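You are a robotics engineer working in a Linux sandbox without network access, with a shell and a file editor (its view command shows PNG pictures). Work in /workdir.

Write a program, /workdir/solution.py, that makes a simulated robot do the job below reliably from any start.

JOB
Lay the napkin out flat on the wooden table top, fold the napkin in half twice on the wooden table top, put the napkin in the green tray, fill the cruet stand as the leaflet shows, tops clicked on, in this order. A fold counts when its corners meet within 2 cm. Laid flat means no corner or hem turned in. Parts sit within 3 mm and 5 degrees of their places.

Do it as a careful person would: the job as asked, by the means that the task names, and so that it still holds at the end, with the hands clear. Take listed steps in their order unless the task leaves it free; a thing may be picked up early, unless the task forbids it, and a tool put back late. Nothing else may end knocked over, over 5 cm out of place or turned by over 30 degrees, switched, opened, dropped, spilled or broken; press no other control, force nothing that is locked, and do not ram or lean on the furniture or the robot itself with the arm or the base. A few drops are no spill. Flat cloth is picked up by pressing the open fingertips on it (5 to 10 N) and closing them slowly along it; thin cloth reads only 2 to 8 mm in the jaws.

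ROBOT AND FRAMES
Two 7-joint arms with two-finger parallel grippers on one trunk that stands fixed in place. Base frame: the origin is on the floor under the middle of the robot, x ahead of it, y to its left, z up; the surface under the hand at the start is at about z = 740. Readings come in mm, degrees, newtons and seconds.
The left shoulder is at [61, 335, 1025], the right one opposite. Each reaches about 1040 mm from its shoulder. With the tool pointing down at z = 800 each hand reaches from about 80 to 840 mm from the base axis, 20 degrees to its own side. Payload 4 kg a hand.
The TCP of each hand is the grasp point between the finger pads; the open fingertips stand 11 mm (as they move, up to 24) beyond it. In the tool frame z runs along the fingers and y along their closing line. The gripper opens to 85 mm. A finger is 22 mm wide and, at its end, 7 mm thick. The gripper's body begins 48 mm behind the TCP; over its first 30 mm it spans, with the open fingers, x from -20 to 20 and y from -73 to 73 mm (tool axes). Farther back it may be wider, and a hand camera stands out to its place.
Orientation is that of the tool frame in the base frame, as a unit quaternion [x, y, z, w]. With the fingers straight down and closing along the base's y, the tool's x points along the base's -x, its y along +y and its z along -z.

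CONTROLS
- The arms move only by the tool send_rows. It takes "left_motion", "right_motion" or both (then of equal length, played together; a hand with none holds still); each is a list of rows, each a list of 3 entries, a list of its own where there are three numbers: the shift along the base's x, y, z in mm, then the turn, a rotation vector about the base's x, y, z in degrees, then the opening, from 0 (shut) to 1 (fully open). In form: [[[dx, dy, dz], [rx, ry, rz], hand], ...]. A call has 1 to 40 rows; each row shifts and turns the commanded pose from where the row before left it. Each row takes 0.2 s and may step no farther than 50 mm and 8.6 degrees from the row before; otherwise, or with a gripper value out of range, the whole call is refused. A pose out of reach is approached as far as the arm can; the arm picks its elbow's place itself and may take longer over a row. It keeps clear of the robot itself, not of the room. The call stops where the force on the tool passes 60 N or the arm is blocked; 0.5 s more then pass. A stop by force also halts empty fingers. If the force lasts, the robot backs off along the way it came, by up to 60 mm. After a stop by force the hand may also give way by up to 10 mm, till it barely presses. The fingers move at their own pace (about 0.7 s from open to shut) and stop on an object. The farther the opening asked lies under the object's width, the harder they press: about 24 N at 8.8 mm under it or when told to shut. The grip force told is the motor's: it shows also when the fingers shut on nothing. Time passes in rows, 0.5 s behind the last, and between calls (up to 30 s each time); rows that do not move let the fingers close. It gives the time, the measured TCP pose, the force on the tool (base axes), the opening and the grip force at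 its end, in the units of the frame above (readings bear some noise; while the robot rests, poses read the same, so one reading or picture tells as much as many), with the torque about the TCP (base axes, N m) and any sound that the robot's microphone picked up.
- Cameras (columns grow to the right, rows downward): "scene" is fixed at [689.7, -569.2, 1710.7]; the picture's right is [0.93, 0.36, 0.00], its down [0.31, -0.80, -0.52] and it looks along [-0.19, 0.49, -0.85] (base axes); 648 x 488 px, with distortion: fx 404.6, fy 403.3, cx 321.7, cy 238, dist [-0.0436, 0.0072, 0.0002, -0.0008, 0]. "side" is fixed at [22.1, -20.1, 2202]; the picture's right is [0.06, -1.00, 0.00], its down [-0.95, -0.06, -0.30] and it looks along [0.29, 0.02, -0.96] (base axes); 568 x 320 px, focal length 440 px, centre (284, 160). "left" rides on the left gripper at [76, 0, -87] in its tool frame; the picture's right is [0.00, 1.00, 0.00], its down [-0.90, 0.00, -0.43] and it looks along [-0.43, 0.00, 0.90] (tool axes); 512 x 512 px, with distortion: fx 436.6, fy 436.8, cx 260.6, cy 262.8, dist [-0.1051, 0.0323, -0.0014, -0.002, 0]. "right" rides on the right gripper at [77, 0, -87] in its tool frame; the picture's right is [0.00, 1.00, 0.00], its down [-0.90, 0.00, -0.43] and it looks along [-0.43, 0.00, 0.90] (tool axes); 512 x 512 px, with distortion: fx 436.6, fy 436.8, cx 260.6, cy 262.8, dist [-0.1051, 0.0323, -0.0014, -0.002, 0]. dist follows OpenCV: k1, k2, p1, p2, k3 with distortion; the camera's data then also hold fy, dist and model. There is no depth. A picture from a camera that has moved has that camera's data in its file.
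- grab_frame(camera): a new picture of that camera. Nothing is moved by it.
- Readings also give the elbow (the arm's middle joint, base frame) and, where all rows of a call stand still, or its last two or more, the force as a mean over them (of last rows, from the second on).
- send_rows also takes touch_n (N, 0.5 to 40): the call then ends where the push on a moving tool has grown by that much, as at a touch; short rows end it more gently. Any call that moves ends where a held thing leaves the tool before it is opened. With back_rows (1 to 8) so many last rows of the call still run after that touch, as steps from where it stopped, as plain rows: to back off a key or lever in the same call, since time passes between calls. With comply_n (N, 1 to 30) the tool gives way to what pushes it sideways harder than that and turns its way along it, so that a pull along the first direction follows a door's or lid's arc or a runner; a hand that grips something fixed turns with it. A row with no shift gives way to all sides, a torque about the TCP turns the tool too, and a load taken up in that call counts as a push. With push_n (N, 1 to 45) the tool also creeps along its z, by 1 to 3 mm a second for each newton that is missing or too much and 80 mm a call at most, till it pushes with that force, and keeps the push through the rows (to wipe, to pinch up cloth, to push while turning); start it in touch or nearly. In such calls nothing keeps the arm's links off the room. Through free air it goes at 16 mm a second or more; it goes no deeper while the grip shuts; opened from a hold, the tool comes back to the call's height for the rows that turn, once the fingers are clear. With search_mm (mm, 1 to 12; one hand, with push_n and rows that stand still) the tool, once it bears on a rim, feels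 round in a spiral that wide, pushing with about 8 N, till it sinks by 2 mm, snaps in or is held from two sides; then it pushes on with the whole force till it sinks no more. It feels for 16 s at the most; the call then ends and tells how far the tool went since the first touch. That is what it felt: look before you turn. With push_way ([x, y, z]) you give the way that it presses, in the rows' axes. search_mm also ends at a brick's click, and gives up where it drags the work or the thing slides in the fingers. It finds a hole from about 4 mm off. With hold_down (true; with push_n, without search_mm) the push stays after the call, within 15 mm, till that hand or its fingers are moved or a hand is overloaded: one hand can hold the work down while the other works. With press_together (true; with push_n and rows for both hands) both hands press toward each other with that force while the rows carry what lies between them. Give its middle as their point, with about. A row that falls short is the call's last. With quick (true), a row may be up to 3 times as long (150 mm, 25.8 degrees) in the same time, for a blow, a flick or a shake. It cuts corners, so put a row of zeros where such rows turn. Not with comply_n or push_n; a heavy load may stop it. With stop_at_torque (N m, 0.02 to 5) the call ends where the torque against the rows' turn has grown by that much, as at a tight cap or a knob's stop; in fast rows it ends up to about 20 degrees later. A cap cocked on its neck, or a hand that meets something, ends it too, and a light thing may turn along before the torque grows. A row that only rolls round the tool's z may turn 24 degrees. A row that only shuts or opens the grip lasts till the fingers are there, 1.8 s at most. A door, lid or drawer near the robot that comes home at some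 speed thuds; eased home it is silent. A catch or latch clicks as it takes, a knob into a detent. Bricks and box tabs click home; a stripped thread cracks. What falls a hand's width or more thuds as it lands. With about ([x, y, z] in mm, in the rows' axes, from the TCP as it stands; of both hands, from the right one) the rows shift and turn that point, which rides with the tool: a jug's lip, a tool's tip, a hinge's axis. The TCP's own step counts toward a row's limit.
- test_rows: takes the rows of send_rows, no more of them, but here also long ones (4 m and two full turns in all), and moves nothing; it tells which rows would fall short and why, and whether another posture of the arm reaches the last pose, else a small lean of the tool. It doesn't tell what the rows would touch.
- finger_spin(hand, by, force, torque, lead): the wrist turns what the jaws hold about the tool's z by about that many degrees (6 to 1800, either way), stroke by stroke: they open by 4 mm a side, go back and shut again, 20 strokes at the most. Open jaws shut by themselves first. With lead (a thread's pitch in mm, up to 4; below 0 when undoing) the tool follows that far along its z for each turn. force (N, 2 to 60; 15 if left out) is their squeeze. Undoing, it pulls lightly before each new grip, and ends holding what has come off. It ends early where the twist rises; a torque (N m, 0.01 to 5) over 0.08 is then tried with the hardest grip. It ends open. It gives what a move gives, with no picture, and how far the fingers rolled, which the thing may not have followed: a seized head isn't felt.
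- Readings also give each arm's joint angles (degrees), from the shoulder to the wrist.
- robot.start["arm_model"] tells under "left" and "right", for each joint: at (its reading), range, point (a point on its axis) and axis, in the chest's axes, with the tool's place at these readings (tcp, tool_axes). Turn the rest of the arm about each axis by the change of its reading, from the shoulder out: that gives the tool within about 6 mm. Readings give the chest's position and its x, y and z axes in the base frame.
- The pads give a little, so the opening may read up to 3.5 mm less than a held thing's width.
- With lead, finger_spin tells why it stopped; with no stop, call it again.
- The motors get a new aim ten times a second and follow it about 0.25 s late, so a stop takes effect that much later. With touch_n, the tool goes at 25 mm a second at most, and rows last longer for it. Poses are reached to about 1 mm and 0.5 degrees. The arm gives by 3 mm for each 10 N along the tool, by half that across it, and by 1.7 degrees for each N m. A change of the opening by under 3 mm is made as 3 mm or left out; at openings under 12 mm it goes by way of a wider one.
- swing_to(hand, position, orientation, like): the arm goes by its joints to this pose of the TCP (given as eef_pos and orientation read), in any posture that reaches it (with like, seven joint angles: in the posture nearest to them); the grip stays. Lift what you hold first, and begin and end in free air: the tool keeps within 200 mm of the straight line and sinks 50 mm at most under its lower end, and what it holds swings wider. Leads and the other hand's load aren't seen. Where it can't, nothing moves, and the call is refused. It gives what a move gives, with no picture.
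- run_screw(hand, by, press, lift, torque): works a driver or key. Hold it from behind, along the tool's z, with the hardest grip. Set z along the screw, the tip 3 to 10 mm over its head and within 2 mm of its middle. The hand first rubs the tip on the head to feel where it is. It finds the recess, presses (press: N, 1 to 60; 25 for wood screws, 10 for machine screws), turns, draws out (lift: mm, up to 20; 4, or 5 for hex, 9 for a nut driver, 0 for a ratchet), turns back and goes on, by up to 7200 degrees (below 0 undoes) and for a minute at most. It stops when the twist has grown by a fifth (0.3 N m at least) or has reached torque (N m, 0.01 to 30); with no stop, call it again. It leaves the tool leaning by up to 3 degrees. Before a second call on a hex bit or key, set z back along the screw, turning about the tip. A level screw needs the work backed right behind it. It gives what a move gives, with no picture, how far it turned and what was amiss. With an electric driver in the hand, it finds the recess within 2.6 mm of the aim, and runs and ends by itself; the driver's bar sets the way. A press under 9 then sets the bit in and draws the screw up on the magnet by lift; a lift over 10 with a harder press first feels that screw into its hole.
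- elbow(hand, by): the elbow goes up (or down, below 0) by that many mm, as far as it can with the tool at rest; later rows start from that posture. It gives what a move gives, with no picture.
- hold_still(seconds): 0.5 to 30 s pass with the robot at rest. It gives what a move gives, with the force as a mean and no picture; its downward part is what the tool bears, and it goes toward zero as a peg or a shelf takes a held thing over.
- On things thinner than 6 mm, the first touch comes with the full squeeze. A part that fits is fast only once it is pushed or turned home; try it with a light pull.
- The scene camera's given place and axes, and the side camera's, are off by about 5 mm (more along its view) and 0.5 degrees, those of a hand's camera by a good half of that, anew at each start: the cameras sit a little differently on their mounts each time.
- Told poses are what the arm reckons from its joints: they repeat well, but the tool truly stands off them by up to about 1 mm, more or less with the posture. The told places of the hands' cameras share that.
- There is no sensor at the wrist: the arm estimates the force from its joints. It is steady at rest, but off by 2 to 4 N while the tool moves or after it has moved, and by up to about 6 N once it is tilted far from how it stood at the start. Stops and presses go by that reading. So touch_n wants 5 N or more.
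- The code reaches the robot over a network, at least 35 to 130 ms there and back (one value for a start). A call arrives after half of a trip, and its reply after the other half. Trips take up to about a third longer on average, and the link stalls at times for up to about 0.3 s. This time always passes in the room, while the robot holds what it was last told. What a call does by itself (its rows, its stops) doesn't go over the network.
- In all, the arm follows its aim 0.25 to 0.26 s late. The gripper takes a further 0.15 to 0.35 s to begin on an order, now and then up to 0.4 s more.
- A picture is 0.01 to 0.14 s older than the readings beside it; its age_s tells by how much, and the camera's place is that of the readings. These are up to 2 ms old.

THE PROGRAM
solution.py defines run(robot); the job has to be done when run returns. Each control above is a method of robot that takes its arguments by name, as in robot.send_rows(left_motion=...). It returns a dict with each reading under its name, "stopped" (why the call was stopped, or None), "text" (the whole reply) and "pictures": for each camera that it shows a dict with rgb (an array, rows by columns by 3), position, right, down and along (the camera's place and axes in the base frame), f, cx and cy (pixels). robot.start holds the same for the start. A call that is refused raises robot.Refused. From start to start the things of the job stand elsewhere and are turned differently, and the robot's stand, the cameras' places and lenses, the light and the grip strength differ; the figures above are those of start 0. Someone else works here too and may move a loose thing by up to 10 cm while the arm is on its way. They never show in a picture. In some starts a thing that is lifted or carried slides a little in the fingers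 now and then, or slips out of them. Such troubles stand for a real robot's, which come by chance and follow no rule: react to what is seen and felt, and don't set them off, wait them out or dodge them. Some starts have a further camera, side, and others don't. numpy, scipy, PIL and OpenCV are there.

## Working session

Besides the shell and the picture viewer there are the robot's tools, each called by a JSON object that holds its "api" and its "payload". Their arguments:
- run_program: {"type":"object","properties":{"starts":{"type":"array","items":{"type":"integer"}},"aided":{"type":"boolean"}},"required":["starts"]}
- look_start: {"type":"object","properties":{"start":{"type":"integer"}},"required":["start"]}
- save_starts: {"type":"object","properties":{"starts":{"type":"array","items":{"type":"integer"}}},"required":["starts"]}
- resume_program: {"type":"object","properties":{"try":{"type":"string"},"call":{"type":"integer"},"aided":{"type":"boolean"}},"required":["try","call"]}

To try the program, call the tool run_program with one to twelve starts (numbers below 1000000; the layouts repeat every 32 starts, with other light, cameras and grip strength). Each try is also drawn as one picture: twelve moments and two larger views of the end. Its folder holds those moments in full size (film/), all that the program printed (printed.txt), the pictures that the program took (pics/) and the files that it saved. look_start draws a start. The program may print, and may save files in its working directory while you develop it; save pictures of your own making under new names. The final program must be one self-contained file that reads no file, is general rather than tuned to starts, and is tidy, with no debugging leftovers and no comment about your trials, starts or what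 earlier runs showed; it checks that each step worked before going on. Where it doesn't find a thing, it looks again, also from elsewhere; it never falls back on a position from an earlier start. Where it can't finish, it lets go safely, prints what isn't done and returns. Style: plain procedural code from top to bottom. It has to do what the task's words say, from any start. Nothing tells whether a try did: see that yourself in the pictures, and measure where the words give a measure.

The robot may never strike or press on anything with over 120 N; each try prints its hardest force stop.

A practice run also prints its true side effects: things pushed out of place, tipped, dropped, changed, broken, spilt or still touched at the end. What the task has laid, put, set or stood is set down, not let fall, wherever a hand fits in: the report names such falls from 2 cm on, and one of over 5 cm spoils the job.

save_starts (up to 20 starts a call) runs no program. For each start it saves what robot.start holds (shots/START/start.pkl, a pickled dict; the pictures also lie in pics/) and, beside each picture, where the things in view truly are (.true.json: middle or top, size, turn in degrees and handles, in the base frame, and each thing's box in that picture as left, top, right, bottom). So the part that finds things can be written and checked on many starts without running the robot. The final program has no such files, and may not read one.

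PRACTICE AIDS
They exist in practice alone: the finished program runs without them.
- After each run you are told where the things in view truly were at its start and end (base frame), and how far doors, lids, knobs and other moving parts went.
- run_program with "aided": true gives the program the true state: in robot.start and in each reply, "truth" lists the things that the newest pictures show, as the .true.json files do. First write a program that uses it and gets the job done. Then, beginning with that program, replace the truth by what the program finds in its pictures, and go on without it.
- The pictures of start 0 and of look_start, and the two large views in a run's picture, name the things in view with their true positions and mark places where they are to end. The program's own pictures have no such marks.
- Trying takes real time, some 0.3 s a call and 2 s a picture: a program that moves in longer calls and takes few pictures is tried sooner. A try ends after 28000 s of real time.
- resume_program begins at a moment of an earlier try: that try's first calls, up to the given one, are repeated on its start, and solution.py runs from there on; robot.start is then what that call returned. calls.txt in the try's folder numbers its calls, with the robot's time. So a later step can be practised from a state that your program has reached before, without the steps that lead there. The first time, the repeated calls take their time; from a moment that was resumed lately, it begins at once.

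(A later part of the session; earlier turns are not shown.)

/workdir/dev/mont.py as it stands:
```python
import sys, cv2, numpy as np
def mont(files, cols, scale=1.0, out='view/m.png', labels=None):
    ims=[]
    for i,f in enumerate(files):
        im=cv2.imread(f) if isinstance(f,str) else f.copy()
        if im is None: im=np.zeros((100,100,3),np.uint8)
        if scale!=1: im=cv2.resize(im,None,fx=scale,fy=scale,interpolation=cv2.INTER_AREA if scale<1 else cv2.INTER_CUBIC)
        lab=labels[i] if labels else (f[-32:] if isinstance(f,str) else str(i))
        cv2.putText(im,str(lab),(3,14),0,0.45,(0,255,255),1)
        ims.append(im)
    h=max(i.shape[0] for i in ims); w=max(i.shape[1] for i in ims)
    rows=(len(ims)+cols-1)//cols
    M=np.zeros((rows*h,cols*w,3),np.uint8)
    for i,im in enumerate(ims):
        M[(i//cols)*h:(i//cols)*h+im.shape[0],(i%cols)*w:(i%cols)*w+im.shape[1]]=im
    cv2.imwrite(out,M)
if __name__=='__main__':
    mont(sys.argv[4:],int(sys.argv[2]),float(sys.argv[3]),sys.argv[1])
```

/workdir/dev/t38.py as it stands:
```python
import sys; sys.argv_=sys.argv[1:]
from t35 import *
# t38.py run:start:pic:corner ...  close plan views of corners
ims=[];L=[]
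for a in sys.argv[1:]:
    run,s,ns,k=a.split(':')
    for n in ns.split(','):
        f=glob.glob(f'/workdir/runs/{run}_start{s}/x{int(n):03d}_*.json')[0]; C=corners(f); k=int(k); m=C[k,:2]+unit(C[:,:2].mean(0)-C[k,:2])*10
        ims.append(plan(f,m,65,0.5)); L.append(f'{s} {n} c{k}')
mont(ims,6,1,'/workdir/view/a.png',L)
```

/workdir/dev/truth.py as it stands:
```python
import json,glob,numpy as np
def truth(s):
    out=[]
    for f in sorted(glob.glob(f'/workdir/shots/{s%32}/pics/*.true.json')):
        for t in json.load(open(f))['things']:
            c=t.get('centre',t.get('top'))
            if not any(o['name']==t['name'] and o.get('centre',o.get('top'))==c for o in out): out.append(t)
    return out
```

```bash
cd /workdir/dev; python3 t38.py 071:492:12,14,16,18,21,27:3 081:520:11,13,15,17,19,21:3 081:518:13,15:3 081:523:12,14,16:3; grep -v "^    c[0-9]" ../runs/071_start492/log.txt | sed -n 1,200p | grep -A40 "^spread" | cut -c1-170 | head -60
```

```text
spread {} c74 t90
  pinch 44 l yaw -26 lean 0 o2.0 r yaw -93 lean 0 o2.0
  laid [247.  12.] [625.  12.] span 189 l o2.0 err 1 r o2.0 err 1
  SEE n012.png 0.95  st12 sides [311. 296. 309. 304.] z [1. 1. 1. 5.] top 754.0 mid [498.  -8.]
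smooth {} 0 85 c97 t146
  SEE n014.png 0.98  st10 sides [311. 306. 306. 311.] z [1. 1. 1. 4.] top 752.0 mid [499.  -4.]
turn_out {} c117 t175
  SEE n016.png 0.99  st10 sides [315. 306. 305. 310.] z [1. 1. 1. 1.] top 749.0 mid [500.  -4.]
smooth {} 0 14 c133 t206
  SEE n018.png 0.98  st8 sides [314. 302. 309. 308.] z [1. 1. 1. 1.] top 749.0 mid [501.  -6.]
turn_out {} c147 t227
  SEE n021.png 0.99  st8 sides [314. 301. 309. 299.] z [1. 1. 1. 1.] top 750.0 mid [510. -11.]
smooth {} 0 85 c166 t260
  SEE n024.png 0.98  st9 sides [311. 304. 306. 301.] z [1. 1. 1. 1.] top 750.0 mid [509. -12.]
smooth {} 0 14 c189 t292
  SEE n027.png 0.99  st10 sides [310. 301. 310. 303.] z [1. 1. 1. 1.] top 749.0 mid [509. -12.]
  corners 1.05/1.05(00):0@1 0.95/0.95(10):3@21 0.96/0.95(10):3@22 1.01/1.00(11):2@3 1.05/1.05(01):1@0 hems 65
  holds CC span 237 way 1 angle 177 final True worth [np.float64(1.05), np.float64(1.01)]
spread {} c212 t324
  pinch 44 l yaw 87 lean 0 o3.2 r yaw 87 lean 6 o2.0
  laid [247.  12.] [625.  12.] span 219 l o2.0 err 2 r o2.0 err 1
  SEE n029.png 0.95  st16 sides [304. 291. 316. 321.] z [1. 1. 1. 6.] top 757.0 mid [500.   1.]
smooth {} 0 85 c235 t382
    elbow [ -5.  55. -46.  86.  45.  58.  35.] -> [ 12.  47. -13.  87.  13.  48.  58.]
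  SEE n031.png 0.96  st17 sides [304. 301. 309. 321.] z [1. 1. 1. 5.] top 758.0 mid [502.   1.]
turn_out {} c250 t406
  SEE n034.png 0.97  st22 sides [310. 303. 312. 314.] z [1. 1. 1. 1.] top 754.0 mid [479. -25.]
smooth {} 0 14 c277 t460
  SEE n037.png 0.98  st17 sides [307. 313. 311. 304.] z [1. 1. 1. 1.] top 754.0 mid [475. -34.]
turn_out {} c300 t489
  SEE n040.png 0.97  st20 sides [309. 298. 310. 318.] z [1. 1. 1. 1.] top 756.0 mid [455. -52.]
smooth {} 0 85 c317 t518
smooth {} 0 14 c317 t518
  SEE n043.png 0.98  st17 sides [307. 313. 310. 311.] z [ 1.  1. 11.  1.] top 758.0 mid [456. -50.]
UNFINISHED do_napkin time cap
```

View /workdir/view/a.png

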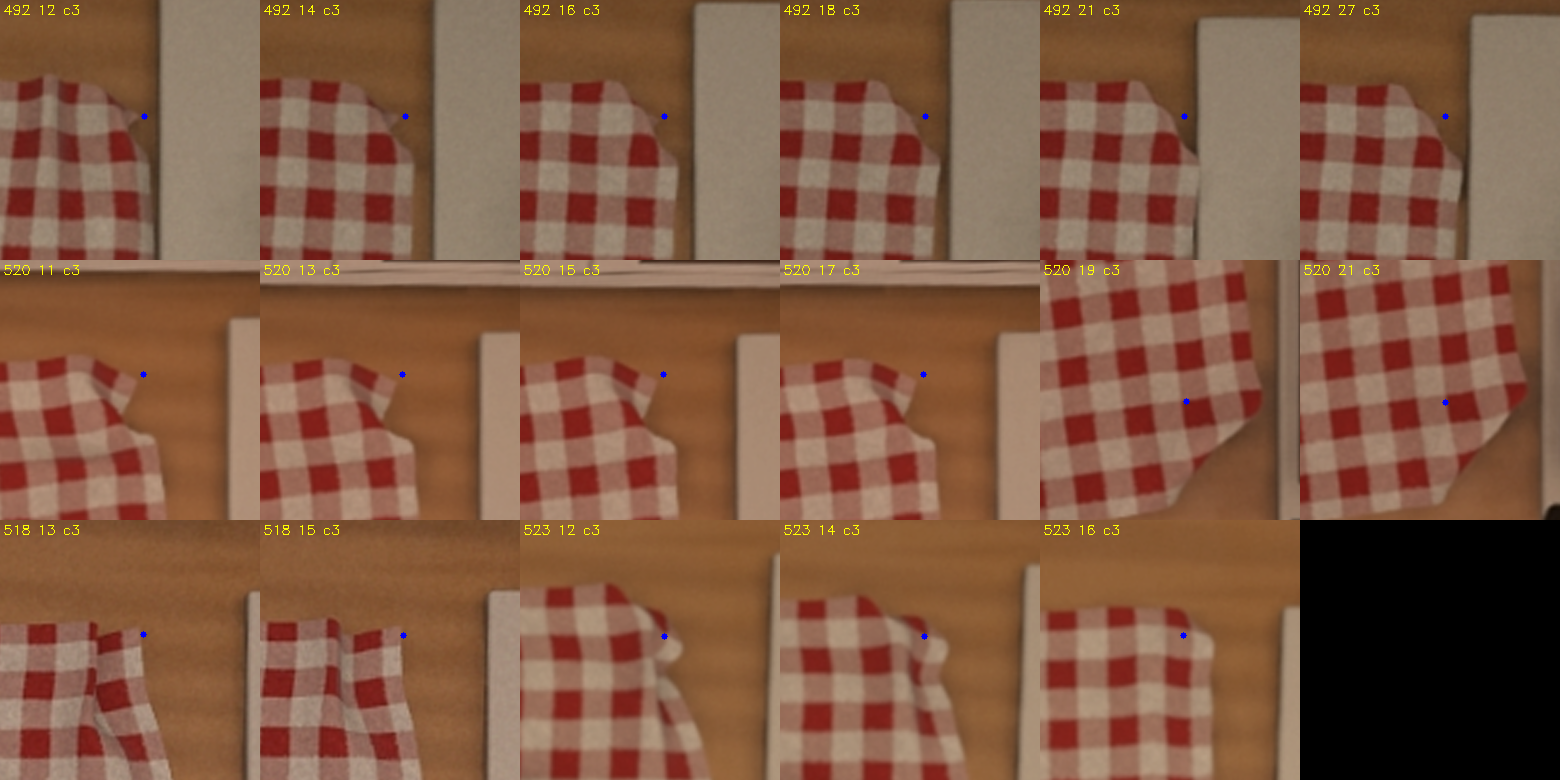

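```bash
cd /workdir/runs; for d in 071_* 081_*; do echo -n "$d: "; grep -E "holds|laid|SEE" $d/log.txt | awk '/holds/{h=$2" "$4" w"$6" "$10} /laid/{for(i=1;i<=NF;i++) if($i=="span") s=$(i+1); p=1} /SEE/{if(p&&h!=""){printf "[%s sp%s ->%s] ",h,s,$3}; p=0;h=""}'; echo; done; grep -B2 -A14 "^spread" 081_start520/log.txt | head -24 | cut -c1-200
```

```text
071_start480: [CC 204 w1 True sp207 ->0.93] 
071_start482: [Ca 157 w1 False sp172 ->0.84] [CC 172 w-1 True sp205 ->0.92] 
071_start484: [CC 151 w1 False sp220 ->0.66] [CC 190 w-1 True sp206 ->0.95] 
071_start485: [Ca 148 w1 False sp158 ->0.85] [CC 234 w-1 True sp224 ->0.91] 
071_start487: [CC 171 w1 True sp237 ->0.92] 
071_start492: [CC 150 w1 True sp189 ->0.95] [CC 237 w1 True sp219 ->0.95] 
071_start494: [CC 177 w1 True sp221 ->0.97] 
071_start496: [CC 195 w1 True sp222 ->0.96] 
071_start497: [CC 159 w1 True sp206 ->0.96] 
071_start498: [CC 208 w-1 True sp239 ->0.49] [CC 179 w1 False sp222 ->0.86] 
071_start504: [CC 166 w1 True sp222 ->0.94] [CC 221 w1 True sp221 ->0.97] 
071_start507: [CC 137 w1 False sp206 ->0.8] [CC 231 w-1 True sp221 ->0.96] 
081_start512: [CC 204 w1 True sp206 ->0.95] 
081_start513: [CC 157 w1 False sp222 ->0.66] [CC 233 w1 True sp222 ->0.72] [Ca 163 w1 False sp144 ->0.7] [CC 197 w-1 True sp191 ->0.8] [CC 198 w1 True sp191 ->0.79] [aC 162 w1 False sp144 ->0.73] [CC 177 w-1 True sp163 ->0.79] [CC 199 w1 True sp191 ->0.73] [CC 173 w1 True sp165 ->0.77] 
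081_start515: [CC 185 w1 True sp222 ->0.93] [None  w  sp0 ->0.41] [CC 175 w-1 True sp209 ->0.88] [CC 239 w1 True sp222 ->0.94] 
081_start518: [CC 172 w1 True sp207 ->0.94] [None  w  sp0 ->0.49] [CC 254 w1 False sp250 ->0.58] [CC 211 w-1 True sp217 ->0.72] [CC 239 w1 True sp222 ->0.89] 
081_start520: [CC 141 w1 True sp222 ->0.94] [CC 236 w1 True sp215 ->0.95] [CC 240 w-1 True sp225 ->0.97] 
081_start521: [CC 189 w1 True sp207 ->0.76] [CC 174 w-1 True sp159 ->0.79] [CC 233 w1 True sp214 ->0.93] [CC 237 w1 True sp222 ->0.93] [CC 236 w1 True sp222 ->0.9] [CC 234 w1 True sp222 ->0.93] 
081_start523: [CC 186 w1 True sp205 ->0.95] [CC 249 w1 False sp239 ->0.66] [CC 219 w-1 True sp206 ->0.95] 
081_start525: [CC 155 w1 True sp221 ->0.86] [CC 205 w-1 True sp213 ->0.92] [CC 232 w1 True sp224 ->0.96] 
081_start527: [CC 172 w1 True sp177 ->0.78] [CC 237 w1 True sp207 ->0.95] [None  w  sp0 ->0.58] [Ca 252 w-1 False sp267 ->0.62] [CC 177 w1 True sp159 ->0.76] [CC 177 w-1 True sp177 ->0.32] 
081_start529: [CC 160 w1 True sp206 ->0.87] [CC 232 w-1 True sp209 ->0.97] [Ca 229 w-1 False sp256 ->0.56] [aa 160 w1 False sp142 ->0.74] [aC 200 w1 False sp190 ->0.81] 
081_start533: [CC 160 w1 True sp205 ->0.95] [CC 142 w1 True sp93 ->0.35] [CC 197 w-1 False sp191 ->0.36] [Ca 243 w-1 False sp265 ->0.42] 
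081_start535: [CC 196 w1 True sp205 ->0.9] [CC 236 w-1 True sp207 ->0.96] [CC 161 w1 True sp136 ->0.59] [CC 228 w1 True sp225 ->0.66] 
  corners 0.58/0.26(00):0@61 1.05/0.64(10):3@4 0.73/0.99(11):2@5 0.14/0.21(00):1@58 hems 11
  holds CC span 141 way 1 angle 26 final True worth [np.float64(0.99), np.float64(1.05)]
spread {} c60 t76
    c63 t84 l[654.6 -48.8 770.6] F[-0.  1. -0.] o44.3 r[ 526.9 -109.5  770. ] F[ 1. -1.  2.] o44.0 {'touch_n': 12}   
    c64 t86 l[656.7 -50.  763.1] F[-1.  1.  7.] o44.3 r[ 527.3 -109.6  763.1] F[ 0. -1.  7.] o44.0 {'push_n': 8}   
    c65 t98 l[657.6 -49.4 765.2] F[1. 2. 7.] o1.9 r[ 527.2 -109.   765.3] F[ 0. -1.  8.] o1.9 {'push_n': 7}   
  pinch 44 l yaw -18 lean 0 o1.9 r yaw -98 lean 0 o1.9
    c68 t108 l[ 496.5   85.1 1098.5] F[ 1. -1. -2.] o1.9 r[ 496.9 -141.6 1099. ] F[1. 2. 2.] o1.9 {'touch_n': 6}  the force on the tool changed by as much as w  
  laid [248. -28.] [626. -28.] span 222 l o1.9 err 1 r o1.9 err 0
    c72 t122 l[638.7  82.5 765.3] F[-1.  1.  5.] o1.9 r[ 637.5 -139.8  767. ] F[ 0. -0.  2.] o1.9 {'push_n': 4}   
    c73 t124 l[638.5 104.9 763.5] F[ 0. -2. -1.] o44.0 r[ 637.8 -161.8  765.8] F[-0.  1.  1.] o44.0 {'push_n': 4}   
  SEE n011.png 0.94  st16 sides [302. 301. 309. 309.] z [3. 1. 1. 1.] top 757.0 mid [514. -34.]
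smooth {} 0 85 c83 t138
    c87 t146 l[563.4 118.  752.1] F[-0.  1.  7.] o85.6 r[ 587.2 -172.1  752.4] F[-1. -0.  4.] o85.3 {'push_n': 6}   
    c88 t148 l[562.9 123.5 752.1] F[ 1. -2.  4.] o85.6 r[ 588.8 -177.9  751.8] F[-1.  1.  5.] o85.3 {'push_n': 5}   
    c94 t162 l[ 379.1 -114.7  751.8] F[0. 1. 7.] o85.6 r[665.8 -75.6 752.1] F[-1. -1.  6.] o85.3 {'push_n': 6}   
    c95 t163 l[ 373.1 -116.1  752.1] F[4. 0. 5.] o85.6 r[672.5 -74.7 751.9] F[-3. -1.  5.] o85.3 {'push_n': 5}   
--
  corners 1.05/1.05(00):0@3 1.01/0.89(11):2@3 1.05/1.05(01):1@1 hems 66
  holds CC span 236 way 1 angle -173 final True worth [np.float64(1.05), np.float64(1.01)]
spread {} c138 t229
    c141 t238 l[386.6  91.7 770. ] F[0. 1. 0.] o44.3 r[620.6 118.5 770.6] F[ 1. -0.  4.] o44.0 {'touch_n': 12}   
    c142 t240 l[386.9  91.6 763.2] F[-1.  1.  6.] o44.3 r[620.6 120.4 763.8] F[-0. -2.  6.] o44.0 {'push_n': 8}   
    c143 t243 l[391.2  91.6 765.6] F[ 1.  1. -0.] o15.1 r[618.2 121.5 766.6] F[ 1. -2.  2.] o6.5 {'push_n': 7}  the held thing left the tool; the commanded p  
```

```bash
cd /workdir/dev; cat t28.py | head -40; cat t35.py | head -30; cat v.py; python3 t28.py 081 2>&1 | cut -c1-250; python3 t28.py 071 2>&1 | cut -c1-250
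```

```text
import sys,glob,json,re,numpy as np
np.set_printoptions(suppress=True,precision=0,linewidth=200)
for d in sorted(glob.glob(f'/workdir/runs/{sys.argv[1]}_*')):
  for f in sorted(glob.glob(d+'/x*taken*.json')):
    c=json.load(open(f)); T=[t for t in c['truth'] if t['name']=='napkin'][0]; C=np.array(T['own_corners']); A=np.array(c['axes']); tip=np.array(c['tcp'])+A[:,2]*24
    k=np.argsort(np.linalg.norm(C-tip,axis=1))[:2]
    print(d[-3:],'o',c['opening'],'tip',tip-[0,0,740],'z',A[:,2].round(2)*100,'corners in tool(tip)',*((C[i]-tip)@A for i in k), 'heights',C[k,2]-740)
from v import *
import re,os
ims=[];L=[]
def plan(f,mid,half=60,res=0.55):
    c=json.load(open(f)); p={k:np.array(v) if isinstance(v,list) and k!='truth' else v for k,v in c.items()}; rgb=cv2.imread(f[:-4]+'png')
    o=np.arange(-half,half,res); P=np.stack(np.meshgrid(mid[0]-o,mid[1]-o,[742],indexing='ij'),-1)[:,:,0]
    im=cv2.remap(rgb,project(p,P).astype(np.float32),None,cv2.INTER_CUBIC); im=np.clip(im*(130/np.median(im[...,2]))**.7,0,255).astype(np.uint8)
    for q in corners(f): cv2.circle(im,(int((mid[1]-q[1]+half)/res),int((mid[0]-q[0]+half)/res)),3,(255,0,0),-1)
    return im
def corners(f): return np.array([t for t in json.load(open(f))['truth'] if t['name']=='napkin'][0]['own_corners'])
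if __name__=='__main__':
 for run in sys.argv[1:]:
  for d in sorted(glob.glob(f'/workdir/runs/{run}_*')):
    T=open(d+'/log.txt').read().split('\n')
    for i,l in enumerate(T):
        if not l.startswith('turn_out'): continue
        j=i+1; 
        while j<len(T) and T[j].startswith('    '): j+=1
        touch=[x for x in T[i:j] if "'touch_n': 10" in x]
        if not touch: continue
        a=[x for x in T[:i] if 'SEE' in x][-1].split()[1]; b=[x for x in T[i:] if 'SEE' in x]
        if not b: continue
        b=b[0].split()[1]; fa,fb=(glob.glob(f'{d}/x{n[1:4]}_*.json')[0] for n in (a,b))
        for t in touch:
            xy=np.array(re.search(r'[lr]\[(.*?)\]',t)[1].split(),float); C=corners(fa); k=np.argmin(np.linalg.norm(C[:,:2]-xy[:2],axis=1)); m=C[k,:2]+unit(C[:,:2].mean(0)-C[k,:2])*5
            ims+=[plan(fa,m),plan(fb,m)]; L+=[f'{d[-3:]} {a[:4]} c{k}',f'after z{corners(fb)[k,2]-740:.0f}']
 mont(ims,8,1,'/workdir/view/a.png',L); print(len(ims))
import glob,json,numpy as np,cv2,sys,time
src=''.join(open(f).read() for f in sorted(glob.glob('/workdir/dev/p[0-8]*.py')))
exec(src,globals())
RUNS=sorted({p.split('/')[-1] for p in glob.glob('/workdir/runs/020_*')},key=lambda r:int(r.split('start')[1]))
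def raw(f):
    c=json.load(open(f[:-4]+'.json')); c['rgb']=cv2.imread(f)[:,:,::-1].copy(); return c
def pic(f,hand=None):
    c=raw(f); tr=c.pop('truth',None); hand=hand or c.get('hand') or ('left' if 'overL' in f or 'tray' in f else 'right')
    p=prepared(c,hand,np.array(c['tcp']),np.array(c['axes']),c['opening']); p['truth']=tr or []; p['file']=f; return p
def files(run,tag=''): return sorted(glob.glob(f'/workdir/runs/{run}/x*{tag}*.png'))
def begin(run):
    state.clear(); state['cameras']={}
    return [pic(f) for f in files(run,'over')]
def thing(p,name): return [t for t in p['truth'] if t['name']==name]
def crop(p,centre,half=40,scale=4,marks=(),gain=1.0):
    u,v=project(p,centre); h=int(half); M=np.array([[scale,0,-(u-h)*scale],[0,scale,-(v-h)*scale]],float)
    im=cv2.warpAffine(np.clip(p['rgb'][:,:,::-1]*gain,0,255).astype(np.uint8),M,(2*h*scale,2*h*scale),flags=cv2.INTER_CUBIC)
    for pts,col in marks:
        for q in project(p,np.asarray(pts,float).reshape(-1,3)): cv2.circle(im,tuple(np.round(M@[*q,1]).astype(int).tolist()),1,col,-1)
    return im
from mont import mont
from truth import truth
np.set_printoptions(suppress=True,linewidth=170,precision=1)
def tr0(run,name): return [t for t in truth(int(run.split('start')[1])) if t['name']==name]
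def fixtures(P):
    b=state['board']=find_patch(P,'grey',BOARD,748,np.array([500,-375]),160,[-4,0,4])
    state['tray']=find_patch(P,'tray',TRAY,760,b['foot'][:2]+[-80,610],120,range(-20,21,5)); state['leaflet']=find_leaflet(P)
512 o 2.0 tip [585.   6.  21.] z [-21.  36. -91.] corners in tool(tip) [ 15.   1. -16.] [ 18.   1. -24.] heights [29. 35.]
515 o 1.9 tip [539. -87.  21.] z [-21.  36. -91.] corners in tool(tip) [ 15.   1. -13.] [ 18.  -1. -16.] heights [26. 28.]
518 o 2.0 tip [586. -79.  21.] z [-22.  36. -91.] corners in tool(tip) [ 12.   0. -16.] [ 15.  -0. -21.] heights [31. 34.]
523 o 2.0 tip [586.  15.  21.] z [-21.  36. -91.] corners in tool(tip) [ 15.   0. -16.] [ 18.  -0. -26.] heights [30. 37.]
523 o 1.6 tip [585.  20.  21.] z [-22.  36. -91.] corners in tool(tip) [ 19.   1. -24.] [-21.  32.  27.] heights [34.  5.]
525 o 1.9 tip [557. -18.  21.] z [-21.  37. -91.] corners in tool(tip) [ 19.  -1. -11.] [ 19.  -1. -24.] heights [23. 35.]
527 o 2.4 tip [608. -90.  21.] z [-21.  37. -91.] corners in tool(tip) [ 16.  -0. -10.] [ 17.   0. -29.] heights [24. 40.]
529 o 2.0 tip [ 554. -141.   20.] z [-21.  37. -91.] corners in tool(tip) [ 14.   0. -19.] [ 17.  -1. -20.] heights [31. 31.]
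533 o 1.9 tip [608. -23.  21.] z [-22.  36. -91.] corners in tool(tip) [ 18.   0. -23.] [ 18.  -0. -27.] heights [34. 38.]
535 o 1.6 tip [ 660. -117.   20.] z [-22.  37. -90.] corners in tool(tip) [ 16.   0. -24.] [-8. 46. 23.] heights [35.  3.]
480 o 2.3 tip [587.   3.  35.] z [-22.  36. -91.] corners in tool(tip) [19.  1. -4.] [19.  1. -9.] heights [30. 35.]
482 o 2.4 tip [ 577. -115.   34.] z [-21.  36. -91.] corners in tool(tip) [ 14.  -0. -11.] [ 16.   1. -11.] heights [38. 37.]
484 o 2.0 tip [579.  -4.  34.] z [-22.  36. -91.] corners in tool(tip) [19.  1. -1.] [20.  0. -3.] heights [27. 29.]
485 o 2.4 tip [585. -36.  33.] z [-22.  36. -91.] corners in tool(tip) [13. -0.  4.] [ 20.  -1. -12.] heights [24. 36.]
487 o 2.3 tip [ 662. -184.   32.] z [-21.  36. -91.] corners in tool(tip) [20.  0. -6.] [ 22.   0. -10.] heights [29. 32.]
494 o 1.5 tip [587. -87.  34.] z [-21.  36. -91.] corners in tool(tip) [16.  3.  5.] [18.  1.  4.] heights [23. 23.]
496 o 1.6 tip [609. -33.  34.] z [-22.  37. -90.] corners in tool(tip) [23. -0. -7.] [15. 22. 18.] heights [31. 12.]
498 o 2.3 tip [ 540. -130.   33.] z [-21.  37. -91.] corners in tool(tip) [3. 1. 3.] [ 21.  -0. -11.] heights [29. 34.]
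504 o 2.0 tip [ 663. -128.   33.] z [-22.  36. -91.] corners in tool(tip) [ 19.  -1. -11.] [11. 21. 11.] heights [35. 18.]
```

```bash
cd /workdir; python3 dev/mont.py view/a.png 4 0.75 $(for s in 535 523 512; do ls runs/081_start$s/x*strip*.png runs/081_start$s/x*taken*.png; done); grep -A22 "^fold_first" runs/081_start535/log.txt | cut -c1-210 | head -30
```

```text
fold_first {} c182 t280
    c185 t288 l[ 639.  -109.3  770.7] F[ 1. -1. -0.] o37.8 r[ 366.1 -108.5  769.4] F[1. 0. 2.] o37.8 {'touch_n': 12}   
    c186 t290 l[ 640.7 -110.   764.3] F[-2.  1.  8.] o37.8 r[ 366.2 -108.2  764. ] F[-0. -1.  9.] o37.8 {'push_n': 8}   
    c187 t298 l[ 641.1 -111.   766. ] F[ 1. -1.  7.] o2.0 r[ 366.4 -108.2  765.3] F[ 3. -1.  7.] o2.0 {'push_n': 7}   
  pinch 38 l yaw -0 lean 4 o2.0 r yaw -0 lean 0 o2.0
  laid [ 546. -251.] [546.  14.] span 282 l o2.0 err 1 r o2.0 err 1
  PEEK strip x028 [[385, -129, 2], [390, -121, 1], [702, -128, 1], [702, -126, 2]] top 761.0 [2.0, 85.0]
fold_second  4 c198 t317
  PEEK taken x029 [[387, -130, 2], [392, -121, 1], [672, -138, 35], [612, -125, 3]] top 865.0 [2.0, 1.6]
  PEEK swung x030 [[383, -129, 2], [388, -120, 1], [393, -132, 32], [502, 23, 7]] top 777.0 [2.0, 1.6]
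    elbow [-27.  49. -72. 120.  39.  25. 109.] -> [-13.  33. -43. 121. -28.  22. 172.]
  SEE n031.png 0.25 gaps 4,9 st5 sides [157. 161. 154. 156.] z [2. 1. 2. 6.] top 760.0 mid [458. -45.]
  MEET est3 0.25 gaps 4,9 st5 (1, 1) [[383, -129, 2], [388, -121, 1], [380, -127, 2], [502, 23, 6]]
  tray {'foot': array([471.8, 217.7, 740. ]), 'yaw': np.float64(6.838773184412418), 'score': 1.1234499833008476}
  SEE n034.png 0.25 gaps 4,9 st5 sides [156. 161. 154. 155.] z [2. 1. 2. 6.] top 760.0 mid [458. -45.]
slide_pressed   -82 85 c229 t371
    c232 t377 l[457.7 -45.6 756.2] F[ 0. -1. -1.] o85.0 {'touch_n': 14}   
    c233 t379 l[458.4 -46.1 753.1] F[-0.  0.  8.] o85.4 {'push_n': 7}   
    c234 t383 l[643.2   1.8 752.7] F[-2. -2.  6.] o86.6 {'push_n': 6}   
    c235 t384 l[642.6   3.8 792.9] F[ 0. -1. -2.] o85.0   the held thing left the tool; the commanded p  
  SEE n035.png 0.25 gaps 3,9 st6 sides [156. 154. 160. 152.] z [2. 1. 2. 5.] top 759.0 mid [645.   1.]
put_in_tray {} c238 t386
    c241 t392 l[590.8  67.  761.2] F[ 1. -2.  1.] o78.4 {'touch_n': 12}   
```

View /workdir/view/a.png

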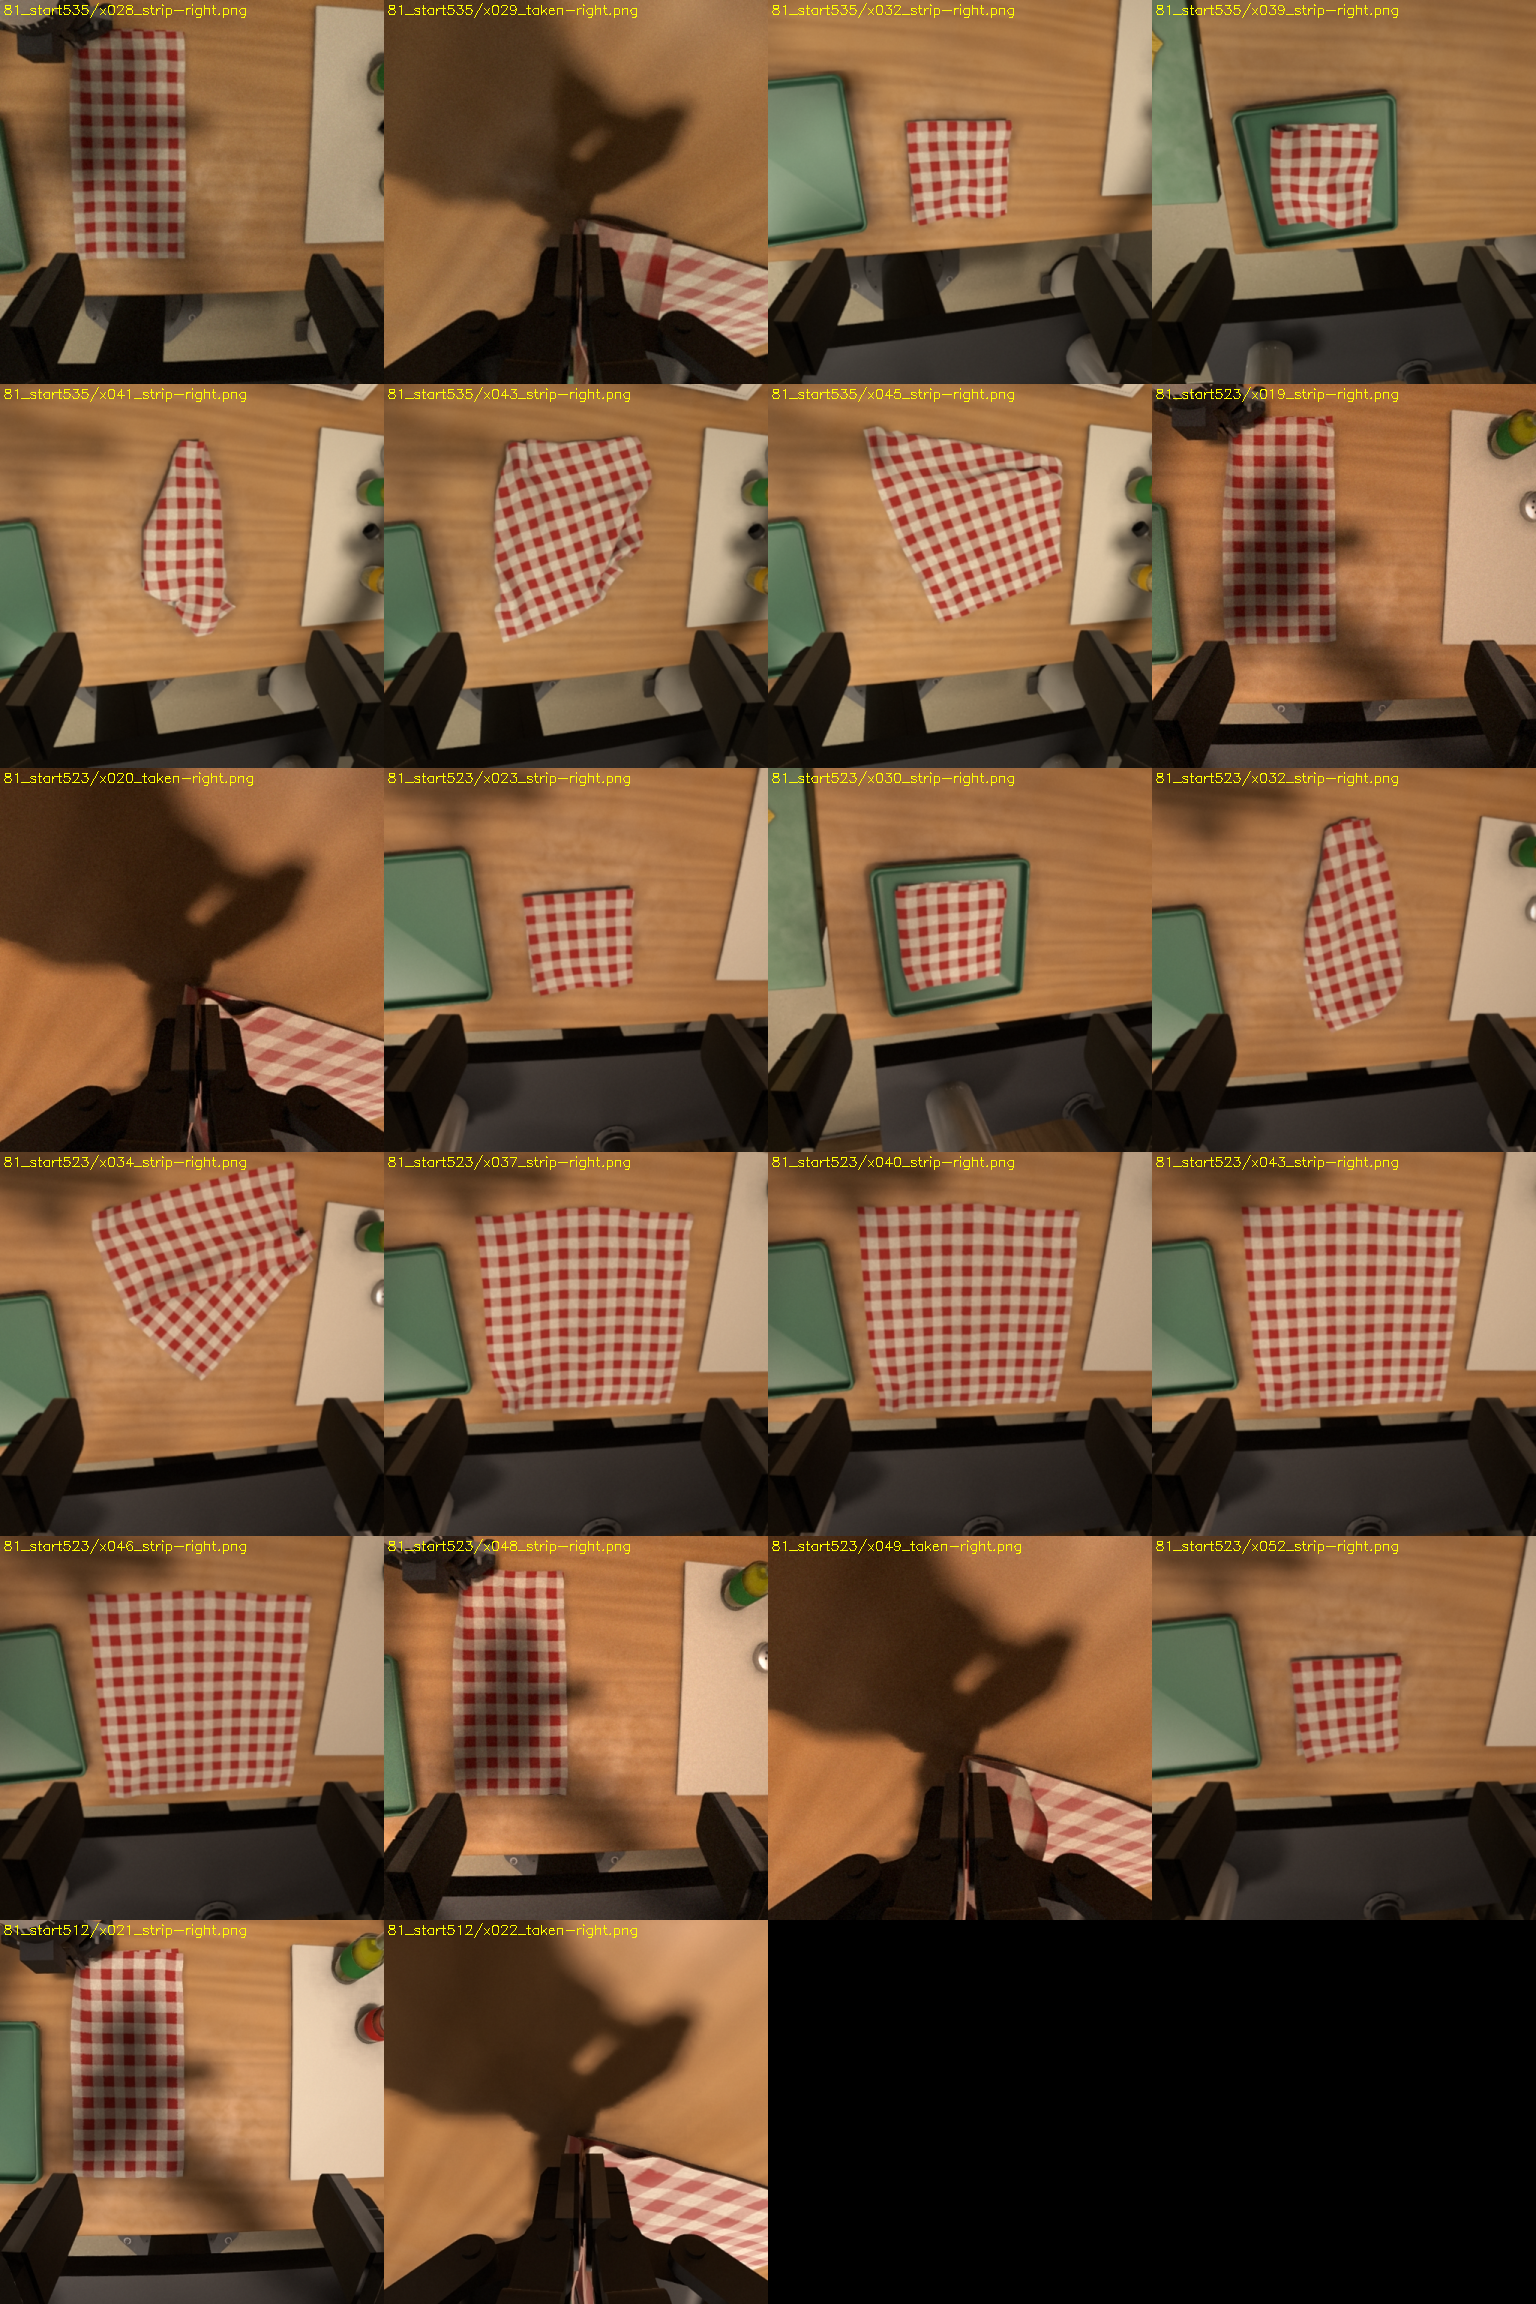

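```bash
cd /workdir; tail -32 runs/081_start533/log.txt | cut -c1-190; python3 dev/mont.py view/a.png 6 0.6 $(ls runs/081_start533/n*.png | tail -6); grep -n "def find_patch" -A22 dev/p3_find.py; cat dev/p2_room.py | sed -n 1,154p
```

```text
spread {} c223 t392
    c226 t400 l[580.3  60.  770.2] F[-0.  0.  1.] o44.0 r[436.5 -75.5 769.3] F[-0. -0.  3.] o44.8 {'touch_n': 12}   
    c227 t402 l[582.4  59.8 764.7] F[-1.  0.  8.] o44.8 r[437.1 -74.9 763.2] F[ 0. -1.  8.] o44.8 {'push_n': 8}   
    c228 t409 l[576.6  54.3 768.3] F[-6. -5.  6.] o4.8 r[441.8 -70.8 765.8] F[5. 6. 7.] o2.2 {'push_n': 7}   
  pinch 44 l yaw -85 lean 0 o3.3 r yaw -36 lean 0 o2.2
    c231 t415 l[ 494.4   85.7 1098.7] F[-0. -3. -0.] o3.3 r[ 488.9 -109.2 1097.6] F[0. 2. 1.] o2.2 {'touch_n': 6}  the force on the tool changed by as much as w  
  laid [705. -12.] [327. -12.] span 191 l o3.3 err 1 r o2.2 err 1
  SEE n033.png 0.36  st20 sides [227. 191. 155. 234.] z [2. 6. 9. 1.] top 785.0 mid [352.  14.]
  corners -0.36/0.65(10):0@4 0.63/0.46(10):3@66 hems 16
  holds Ca span 243 way -1 angle 77 final False worth [np.float64(0.63), np.float64(0.33)]
spread {} c247 t444
    c250 t451 l[357.2 119.  769.3] F[ 0. -0. -0.] o44.4 r[ 300.5 -117.3  770.2] F[-0. -0.  2.] o44.4 {'touch_n': 12}   
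    c251 t453 l[357.5 118.4 764.2] F[-1.  0.  8.] o44.4 r[ 300.4 -117.5  762.9] F[0. 0. 6.] o44.4 {'push_n': 8}   
    c252 t460 l[357.3 117.7 766.2] F[-2. -2.  7.] o4.1 r[ 301.  -117.1  765.3] F[1. 0. 7.] o1.9 {'push_n': 7}   
  pinch 44 l yaw -48 lean 0 o4.1 r yaw 12 lean 0 o1.9
    c255 t468 l[ 492.9  122.7 1099. ] F[-0. -2.  0.] o4.1 r[ 492.6 -146.7 1098.4] F[0. 2. 2.] o1.9 {'touch_n': 6}   
  laid [705. -12.] [327. -12.] span 265 l o4.1 err 1 r o1.9 err 1
  SEE n036.png 0.42  st28 sides [229. 154. 172. 341.] z [ 3. 13.  1.  2.] top 777.0 mid [378.   3.]
  corners 0.39/0.86(00):0@0 0.26/0.85(10):1@65 hems 7
  holds aa span 144 way 1 angle 18 final False worth [np.float64(0.54), np.float64(0.56)]
spread {} c271 t491
    c274 t501 l[450.6 -68.5 769.6] F[-1. -1. -0.] o44.4 r[ 313.9 -114.4  769.5] F[ 1. -2.  1.] o44.4 {'touch_n': 12}   
    c275 t503 l[451.8 -69.4 763.1] F[-1.  0.  8.] o45.1 r[ 314.4 -114.4  763. ] F[ 1. -3.  7.] o44.4 {'push_n': 8}   
    c276 t507 l[451.2 -70.  765.6] F[-1. -1.  7.] o1.9 r[ 314.5 -114.   765.4] F[ 2. -2.  6.] o1.9 {'push_n': 7}   
  pinch 44 l yaw -57 lean 0 o1.9 r yaw 176 lean 0 o1.9
    c279 t515 l[ 492.9   48.  1100.9] F[-2. -2. -0.] o1.9 r[ 488.7  -70.4 1101. ] F[2. 2. 2.] o1.9 {'touch_n': 6}  the force on the tool changed by as much as w  
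    c281 t523 l[ 257.3   53.1 1074.6] F[ 15.  18. -10.] o1.9 r[ 259.3  -67.5 1074.7] F[-15. -19.   9.] o1.9   ['left hand out of reach, approached as far as the arm can: row 1 (row 1: the ar
  laid [243. -12.] [621. -12.] span 112 l o1.9 err 456 r o1.9 err 455
    c282 t528 l[ 252.8   43.8 1054.1] F[ 2. -6.  0.] o1.9 r[ 280.5  -60.  1057.8] F[-1.  6.  0.] o1.9   the arm was blocked (hand on the other arm);   
    c284 t532 l[ 249.1   45.4 1074.9] F[-0.  0.  0.] o24.1 r[ 280.4  -60.  1057.8] F[ 2.  0. -0.] o24.1   ['right hand out of reach, approached as far as the arm can: row 1 (row 1: the arm w
    elbow [  -3.   52. -104.   89.   36.  101. -111.] -> [  -3.   52. -104.   89.   36.  101. -111.]
UNFINISHED do_napkin the napkin was not found
196:def find_patch(pictures, colour, size, z, near, reach, yaws):
197-    """A level rectangle of one colour on the wood, within reach of a point."""
198-    layer, places = plan_view(pictures, colour, near, reach + 250, z, 5)
199-    inner, outer = (ndimage.uniform_filter(layer, (size[:2] + margin) // 5) for margin in (0, 60))
200-    fit = (2.2 * inner - 1.5 * outer) * (np.abs(places[..., :2] - near).max(-1) <= reach)
201-    middle = places.reshape(-1, 3)[np.argmax(fit)]
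202-    edges = outline(size[0] / 2, size[1] / 2, z - TABLE)
203-    return find_flat(pictures, (*edges, inward(*edges)), grid_about(middle, 25, 5, yaws), [3, 3, 1.5], colour)
204-
205-
206-def find_leaflet(pictures):
207-    lean = np.array([np.sin(np.radians(LEAFLET_LEAN)), 0, np.cos(np.radians(LEAFLET_LEAN))])
208-    marks = [((0, y, 2), (0, 1, 0), (1, 0, 0)) for y in np.linspace(-200, 200, 20)]
209-    marks += [(lean * up + [0, side * LEAFLET_WIDTH / 2, 0], lean, (0, -side, 0)) for side in (1, -1) for up in range(10, 110, 15)]
210-    guesses = grid_about(state["board"]["foot"] + [215, 205, 0], 64, 8, range(-16, 17, 4))
211-    return find_flat(pictures, np.array(marks, float).transpose(1, 0, 2), guesses, [4, 4, 1.5], "grey")
212-
213-
214-def stand_level(xy):
215-    """The height of the stand's foot, on the board, propped on its edge or on the table."""
216-    return TABLE + np.interp(board_distance(xy), [0, 65, 75], [BOARD[2], BOARD[2] / 2, 0])
217-
218-


# ---------------------------------------------------------------- keeping clear

TABLE = 740.0
TABLE_SIZE, TABLE_MIDDLE = np.array([800.0, 1280.0]), np.array([160.0, 140.0])
BOARD = np.array([340.0, 230.0, 8.0])
STAND = np.array([132.0, 132.0, 26.0])
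TRAY = np.array([220.0, 220.0, 22.0])
LEAFLET_WIDTH, LEAFLET_HEIGHT, LEAFLET_DEPTH, LEAFLET_LEAN = 420.0, 265.0, 193.0, 34.0
WELL_SPACING, WELL_RADIUS, WELL_DEPTH = 68.0, 23.25, 21.0
OUT_OF_REACH = "out of reach"

# Each kind of part as cylinders (radius, from, to) along its axis, and where the fingertips take it.
SHAPES = {"cruet": [(22.5, 0, 72), (16.0, 72, 84), (9.3, 84, 108)], "shaker": [(22.5, 0, 72)],
          "pourer": [(13.0, 0, 16), (4.5, 16, 26), (2.4, 26, 40)], "top": [(22.5, 0, 16)]}
MIDDLE = {"cruet": 44.0, "shaker": 36.0, "pourer": 7.0, "top": 16.0}
KINDS = {"oil cruet": "cruet", "vinegar cruet": "cruet", "cheese shaker": "shaker", "chili shaker": "shaker",
         "first pourer": "pourer", "second pourer": "pourer", "first top": "top", "second top": "top"}


def radius_of(name):
    return SHAPES[KINDS[name]][0][0]


def height_of(name):
    return SHAPES[KINDS[name]][-1][2]


def middle_of(name):
    return state[name]["foot"] + state[name]["axis"] * MIDDLE[KINDS[name]]


def local(thing, points):
    """Points in the level frame of a thing with a foot and a yaw."""
    return (np.asarray(points, float) - thing["foot"]) @ turn([0.0, 0.0, thing["yaw"]])


def box_distance(offsets, half_sizes):
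    excess = np.abs(offsets) - half_sizes
    return np.linalg.norm(np.maximum(excess, 0), axis=-1) + np.minimum(excess.max(-1), 0)


def board_distance(xy):
    """How far points lie outside the serving board; below zero on it."""
    points = np.concatenate([xy, np.zeros_like(xy[..., :1])], -1)
    return box_distance(local(state["board"], points)[..., :2], BOARD[:2] / 2)


def floor_at(xy):
    return TABLE + BOARD[2] * (board_distance(np.asarray(xy, float)[..., :2]) < 0)


def room_at(points, ignore=()):
    """The distance from each point to the nearest thing on the table, or to the walls at its far and right edges."""
    leaflet = local(state["leaflet"], points)
    face = leaflet @ [-np.cos(np.radians(LEAFLET_LEAN)), 0.0, np.sin(np.radians(LEAFLET_LEAN))]
    block = box_distance(leaflet - [LEAFLET_DEPTH / 2, 0, 0], [LEAFLET_DEPTH / 2, LEAFLET_WIDTH / 2, LEAFLET_HEIGHT])
    from_middle = (points[..., :2] - state["board"]["foot"][:2] - TABLE_MIDDLE) * [1, -1]
    room = np.minimum(np.maximum(face, block), (TABLE_SIZE / 2 - from_middle).min(-1))
    for name, size in (("tray", TRAY), ("stand", STAND)):
        if name in state and name not in ignore:
            room = np.minimum(room, box_distance(local(state[name], points), size * [0.5, 0.5, 1.0]))
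    for name, kind in KINDS.items():
        if name in state and name not in ignore:
            offsets = points - state[name]["foot"]
            along = offsets @ state[name]["axis"]
            across = np.linalg.norm(offsets - along[..., None] * state[name]["axis"], axis=-1)
            for radius, low, high in SHAPES[kind]:
                inside = np.stack([across, along - (low + high) / 2], -1)
                room = np.minimum(room, box_distance(inside, [radius, (high - low) / 2]))
    return room


def hand_balls(width):
    """Balls (x, y, z, radius) in the tool frame that cover the hand at an opening."""
    tip, half = fingertip_reach(width), width / 2
    finger = [(6, 3.5, 5, 5), (6, 3.5, 17, 5), (6, 5, 29, 6), (7, 12, 45, 11), (7, 18, 62, 13)]
    balls = [(a * x, b * (half + y), tip - back, radius) for x, y, back, radius in finger for a in (1, -1) for b in (1, -1)]
    balls += [(0, y, -68, 21) for y in (-40, 0, 40)]
    balls += [(0, 0, z, 45) for z in (-115, -150, -190, -230, -270, -310)]
    return np.array(balls + [(80, 0, -100, 32), (45, 0, -195, 45)], float)


def hand_room(poses, width, ignore=(), load=None):
    """The least room that the hand, and balls that it carries, have at any of the poses."""
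    balls = hand_balls(width) if load is None else np.vstack([hand_balls(width), load])
    points = np.array([point + balls[:, :3] @ axes.T for point, axes in poses])
    over_table = np.where(balls[:, 3] > 25, points[..., 2] - TABLE - BOARD[2], np.inf)
    return float((np.minimum(room_at(points, ignore), over_table) - balls[:, 3]).min())


def floor_room(point, axes, width):
    """How far the hand stays above the table and the board."""
    balls = hand_balls(width)
    centres = point + balls[:, :3] @ axes.T
    floor = TABLE + BOARD[2] * (board_distance(centres[:, :2]) < balls[:, 3] + 1)
    return float((centres[:, 2] - balls[:, 3] - floor).min())


def way_to(hand, point, axes, ignore=(), load=None):
    """Stops that lead up, across and down to a pose, no higher than it takes to clear everything."""
    start, start_axes = position(hand), orientation(hand)
    farther, nearer = (start, point) if start[0] > point[0] else (point, start)
    ways = []
    for level in np.arange(min(start[2], point[2]), 1150.0, 15.0):
        first = eased(hand, at_height(start, max(level, start[2])), start_axes)
        last = eased(hand, at_height(point, max(level, point[2])), axes)
        corner = eased(hand, np.array([nearer[0], farther[1], max(first[0][2], last[0][2])]), axes if farther is point else start_axes)
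        for stops in ([last], [corner, last]):
            crossing = route([{hand: pose} for pose in stops], 25.0, {hand: first})[hand]
            room = hand_room([first] + crossing, state["grip"][hand], ignore, load)
            if not all(wrist_in_range(hand, *pose, slack=10) for pose in crossing):
                room = min(room, 10) - 5
            ways.append((room, ([first] if level > start[2] else []) + stops + ([(point, axes)] if level > point[2] else [])))
            if room > 14:
                return ways[-1][1]
    return max(ways, key=lambda way: way[0])[1]


def travel(hand, point, axes, speed=45.0, ignore=(), load=None):
    """Takes a hand to a pose over the things in its way. Returns why it is not there, or None."""
    raise_elbow(hand)
    paths = route([{hand: pose} for pose in way_to(hand, point, axes, ignore, load)], speed)
    if not in_reach(paths):
        return OUT_OF_REACH
    return follow(paths) or (None if stands_at(hand, point, axes) else OUT_OF_REACH)


def withdraw(hand, height, speed=20.0):
    """Lifts an empty hand."""
    goal = eased(hand, position(hand) + UP * height, orientation(hand))
    if move(hand, *goal, speed=speed):
        move(hand, *goal, speed=speed)


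def outside_work_area(xy):
    """How far points lie to the right of the strip between the board and the tray, where the napkin is folded."""
    return BOARD[1] / 2 - local(state["board"], np.c_[xy, np.zeros(len(xy))])[:, 1]


def free_spots(near, radius, ignore=(), clear_of_work=None):
    """Level places with room for a thing and for the hand that takes it again, the nearest to a point first."""
    board = state["board"]["foot"]
    grid = np.stack(np.meshgrid(board[0] + np.arange(-200, 300, 8.0), board[1] + np.arange(-460, 460, 8.0)), -1).reshape(-1, 2)
    table = box_distance(grid - board[:2] - TABLE_MIDDLE, TABLE_SIZE / 2) < -radius - 25
    reach = np.linalg.norm(grid - SHOULDER["right"][:2], axis=1)
    level = (board_distance(grid) > radius + 4) | (board_distance(grid) < -min(radius, 50) - 4)
    grid = grid[level & table & (reach > 280 + radius) & (reach < 630 - radius)]
    if clear_of_work is not None:
        grid = grid[outside_work_area(grid) > clear_of_work]
    points = np.c_[grid, floor_at(grid)]
    crowding = np.maximum(max(radius + 25, 68) - room_at(points + 10 * UP, ignore), 0)
    return points[np.argsort(np.linalg.norm(grid - near[:2], axis=1) + crowding ** 2 / 3)]
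```

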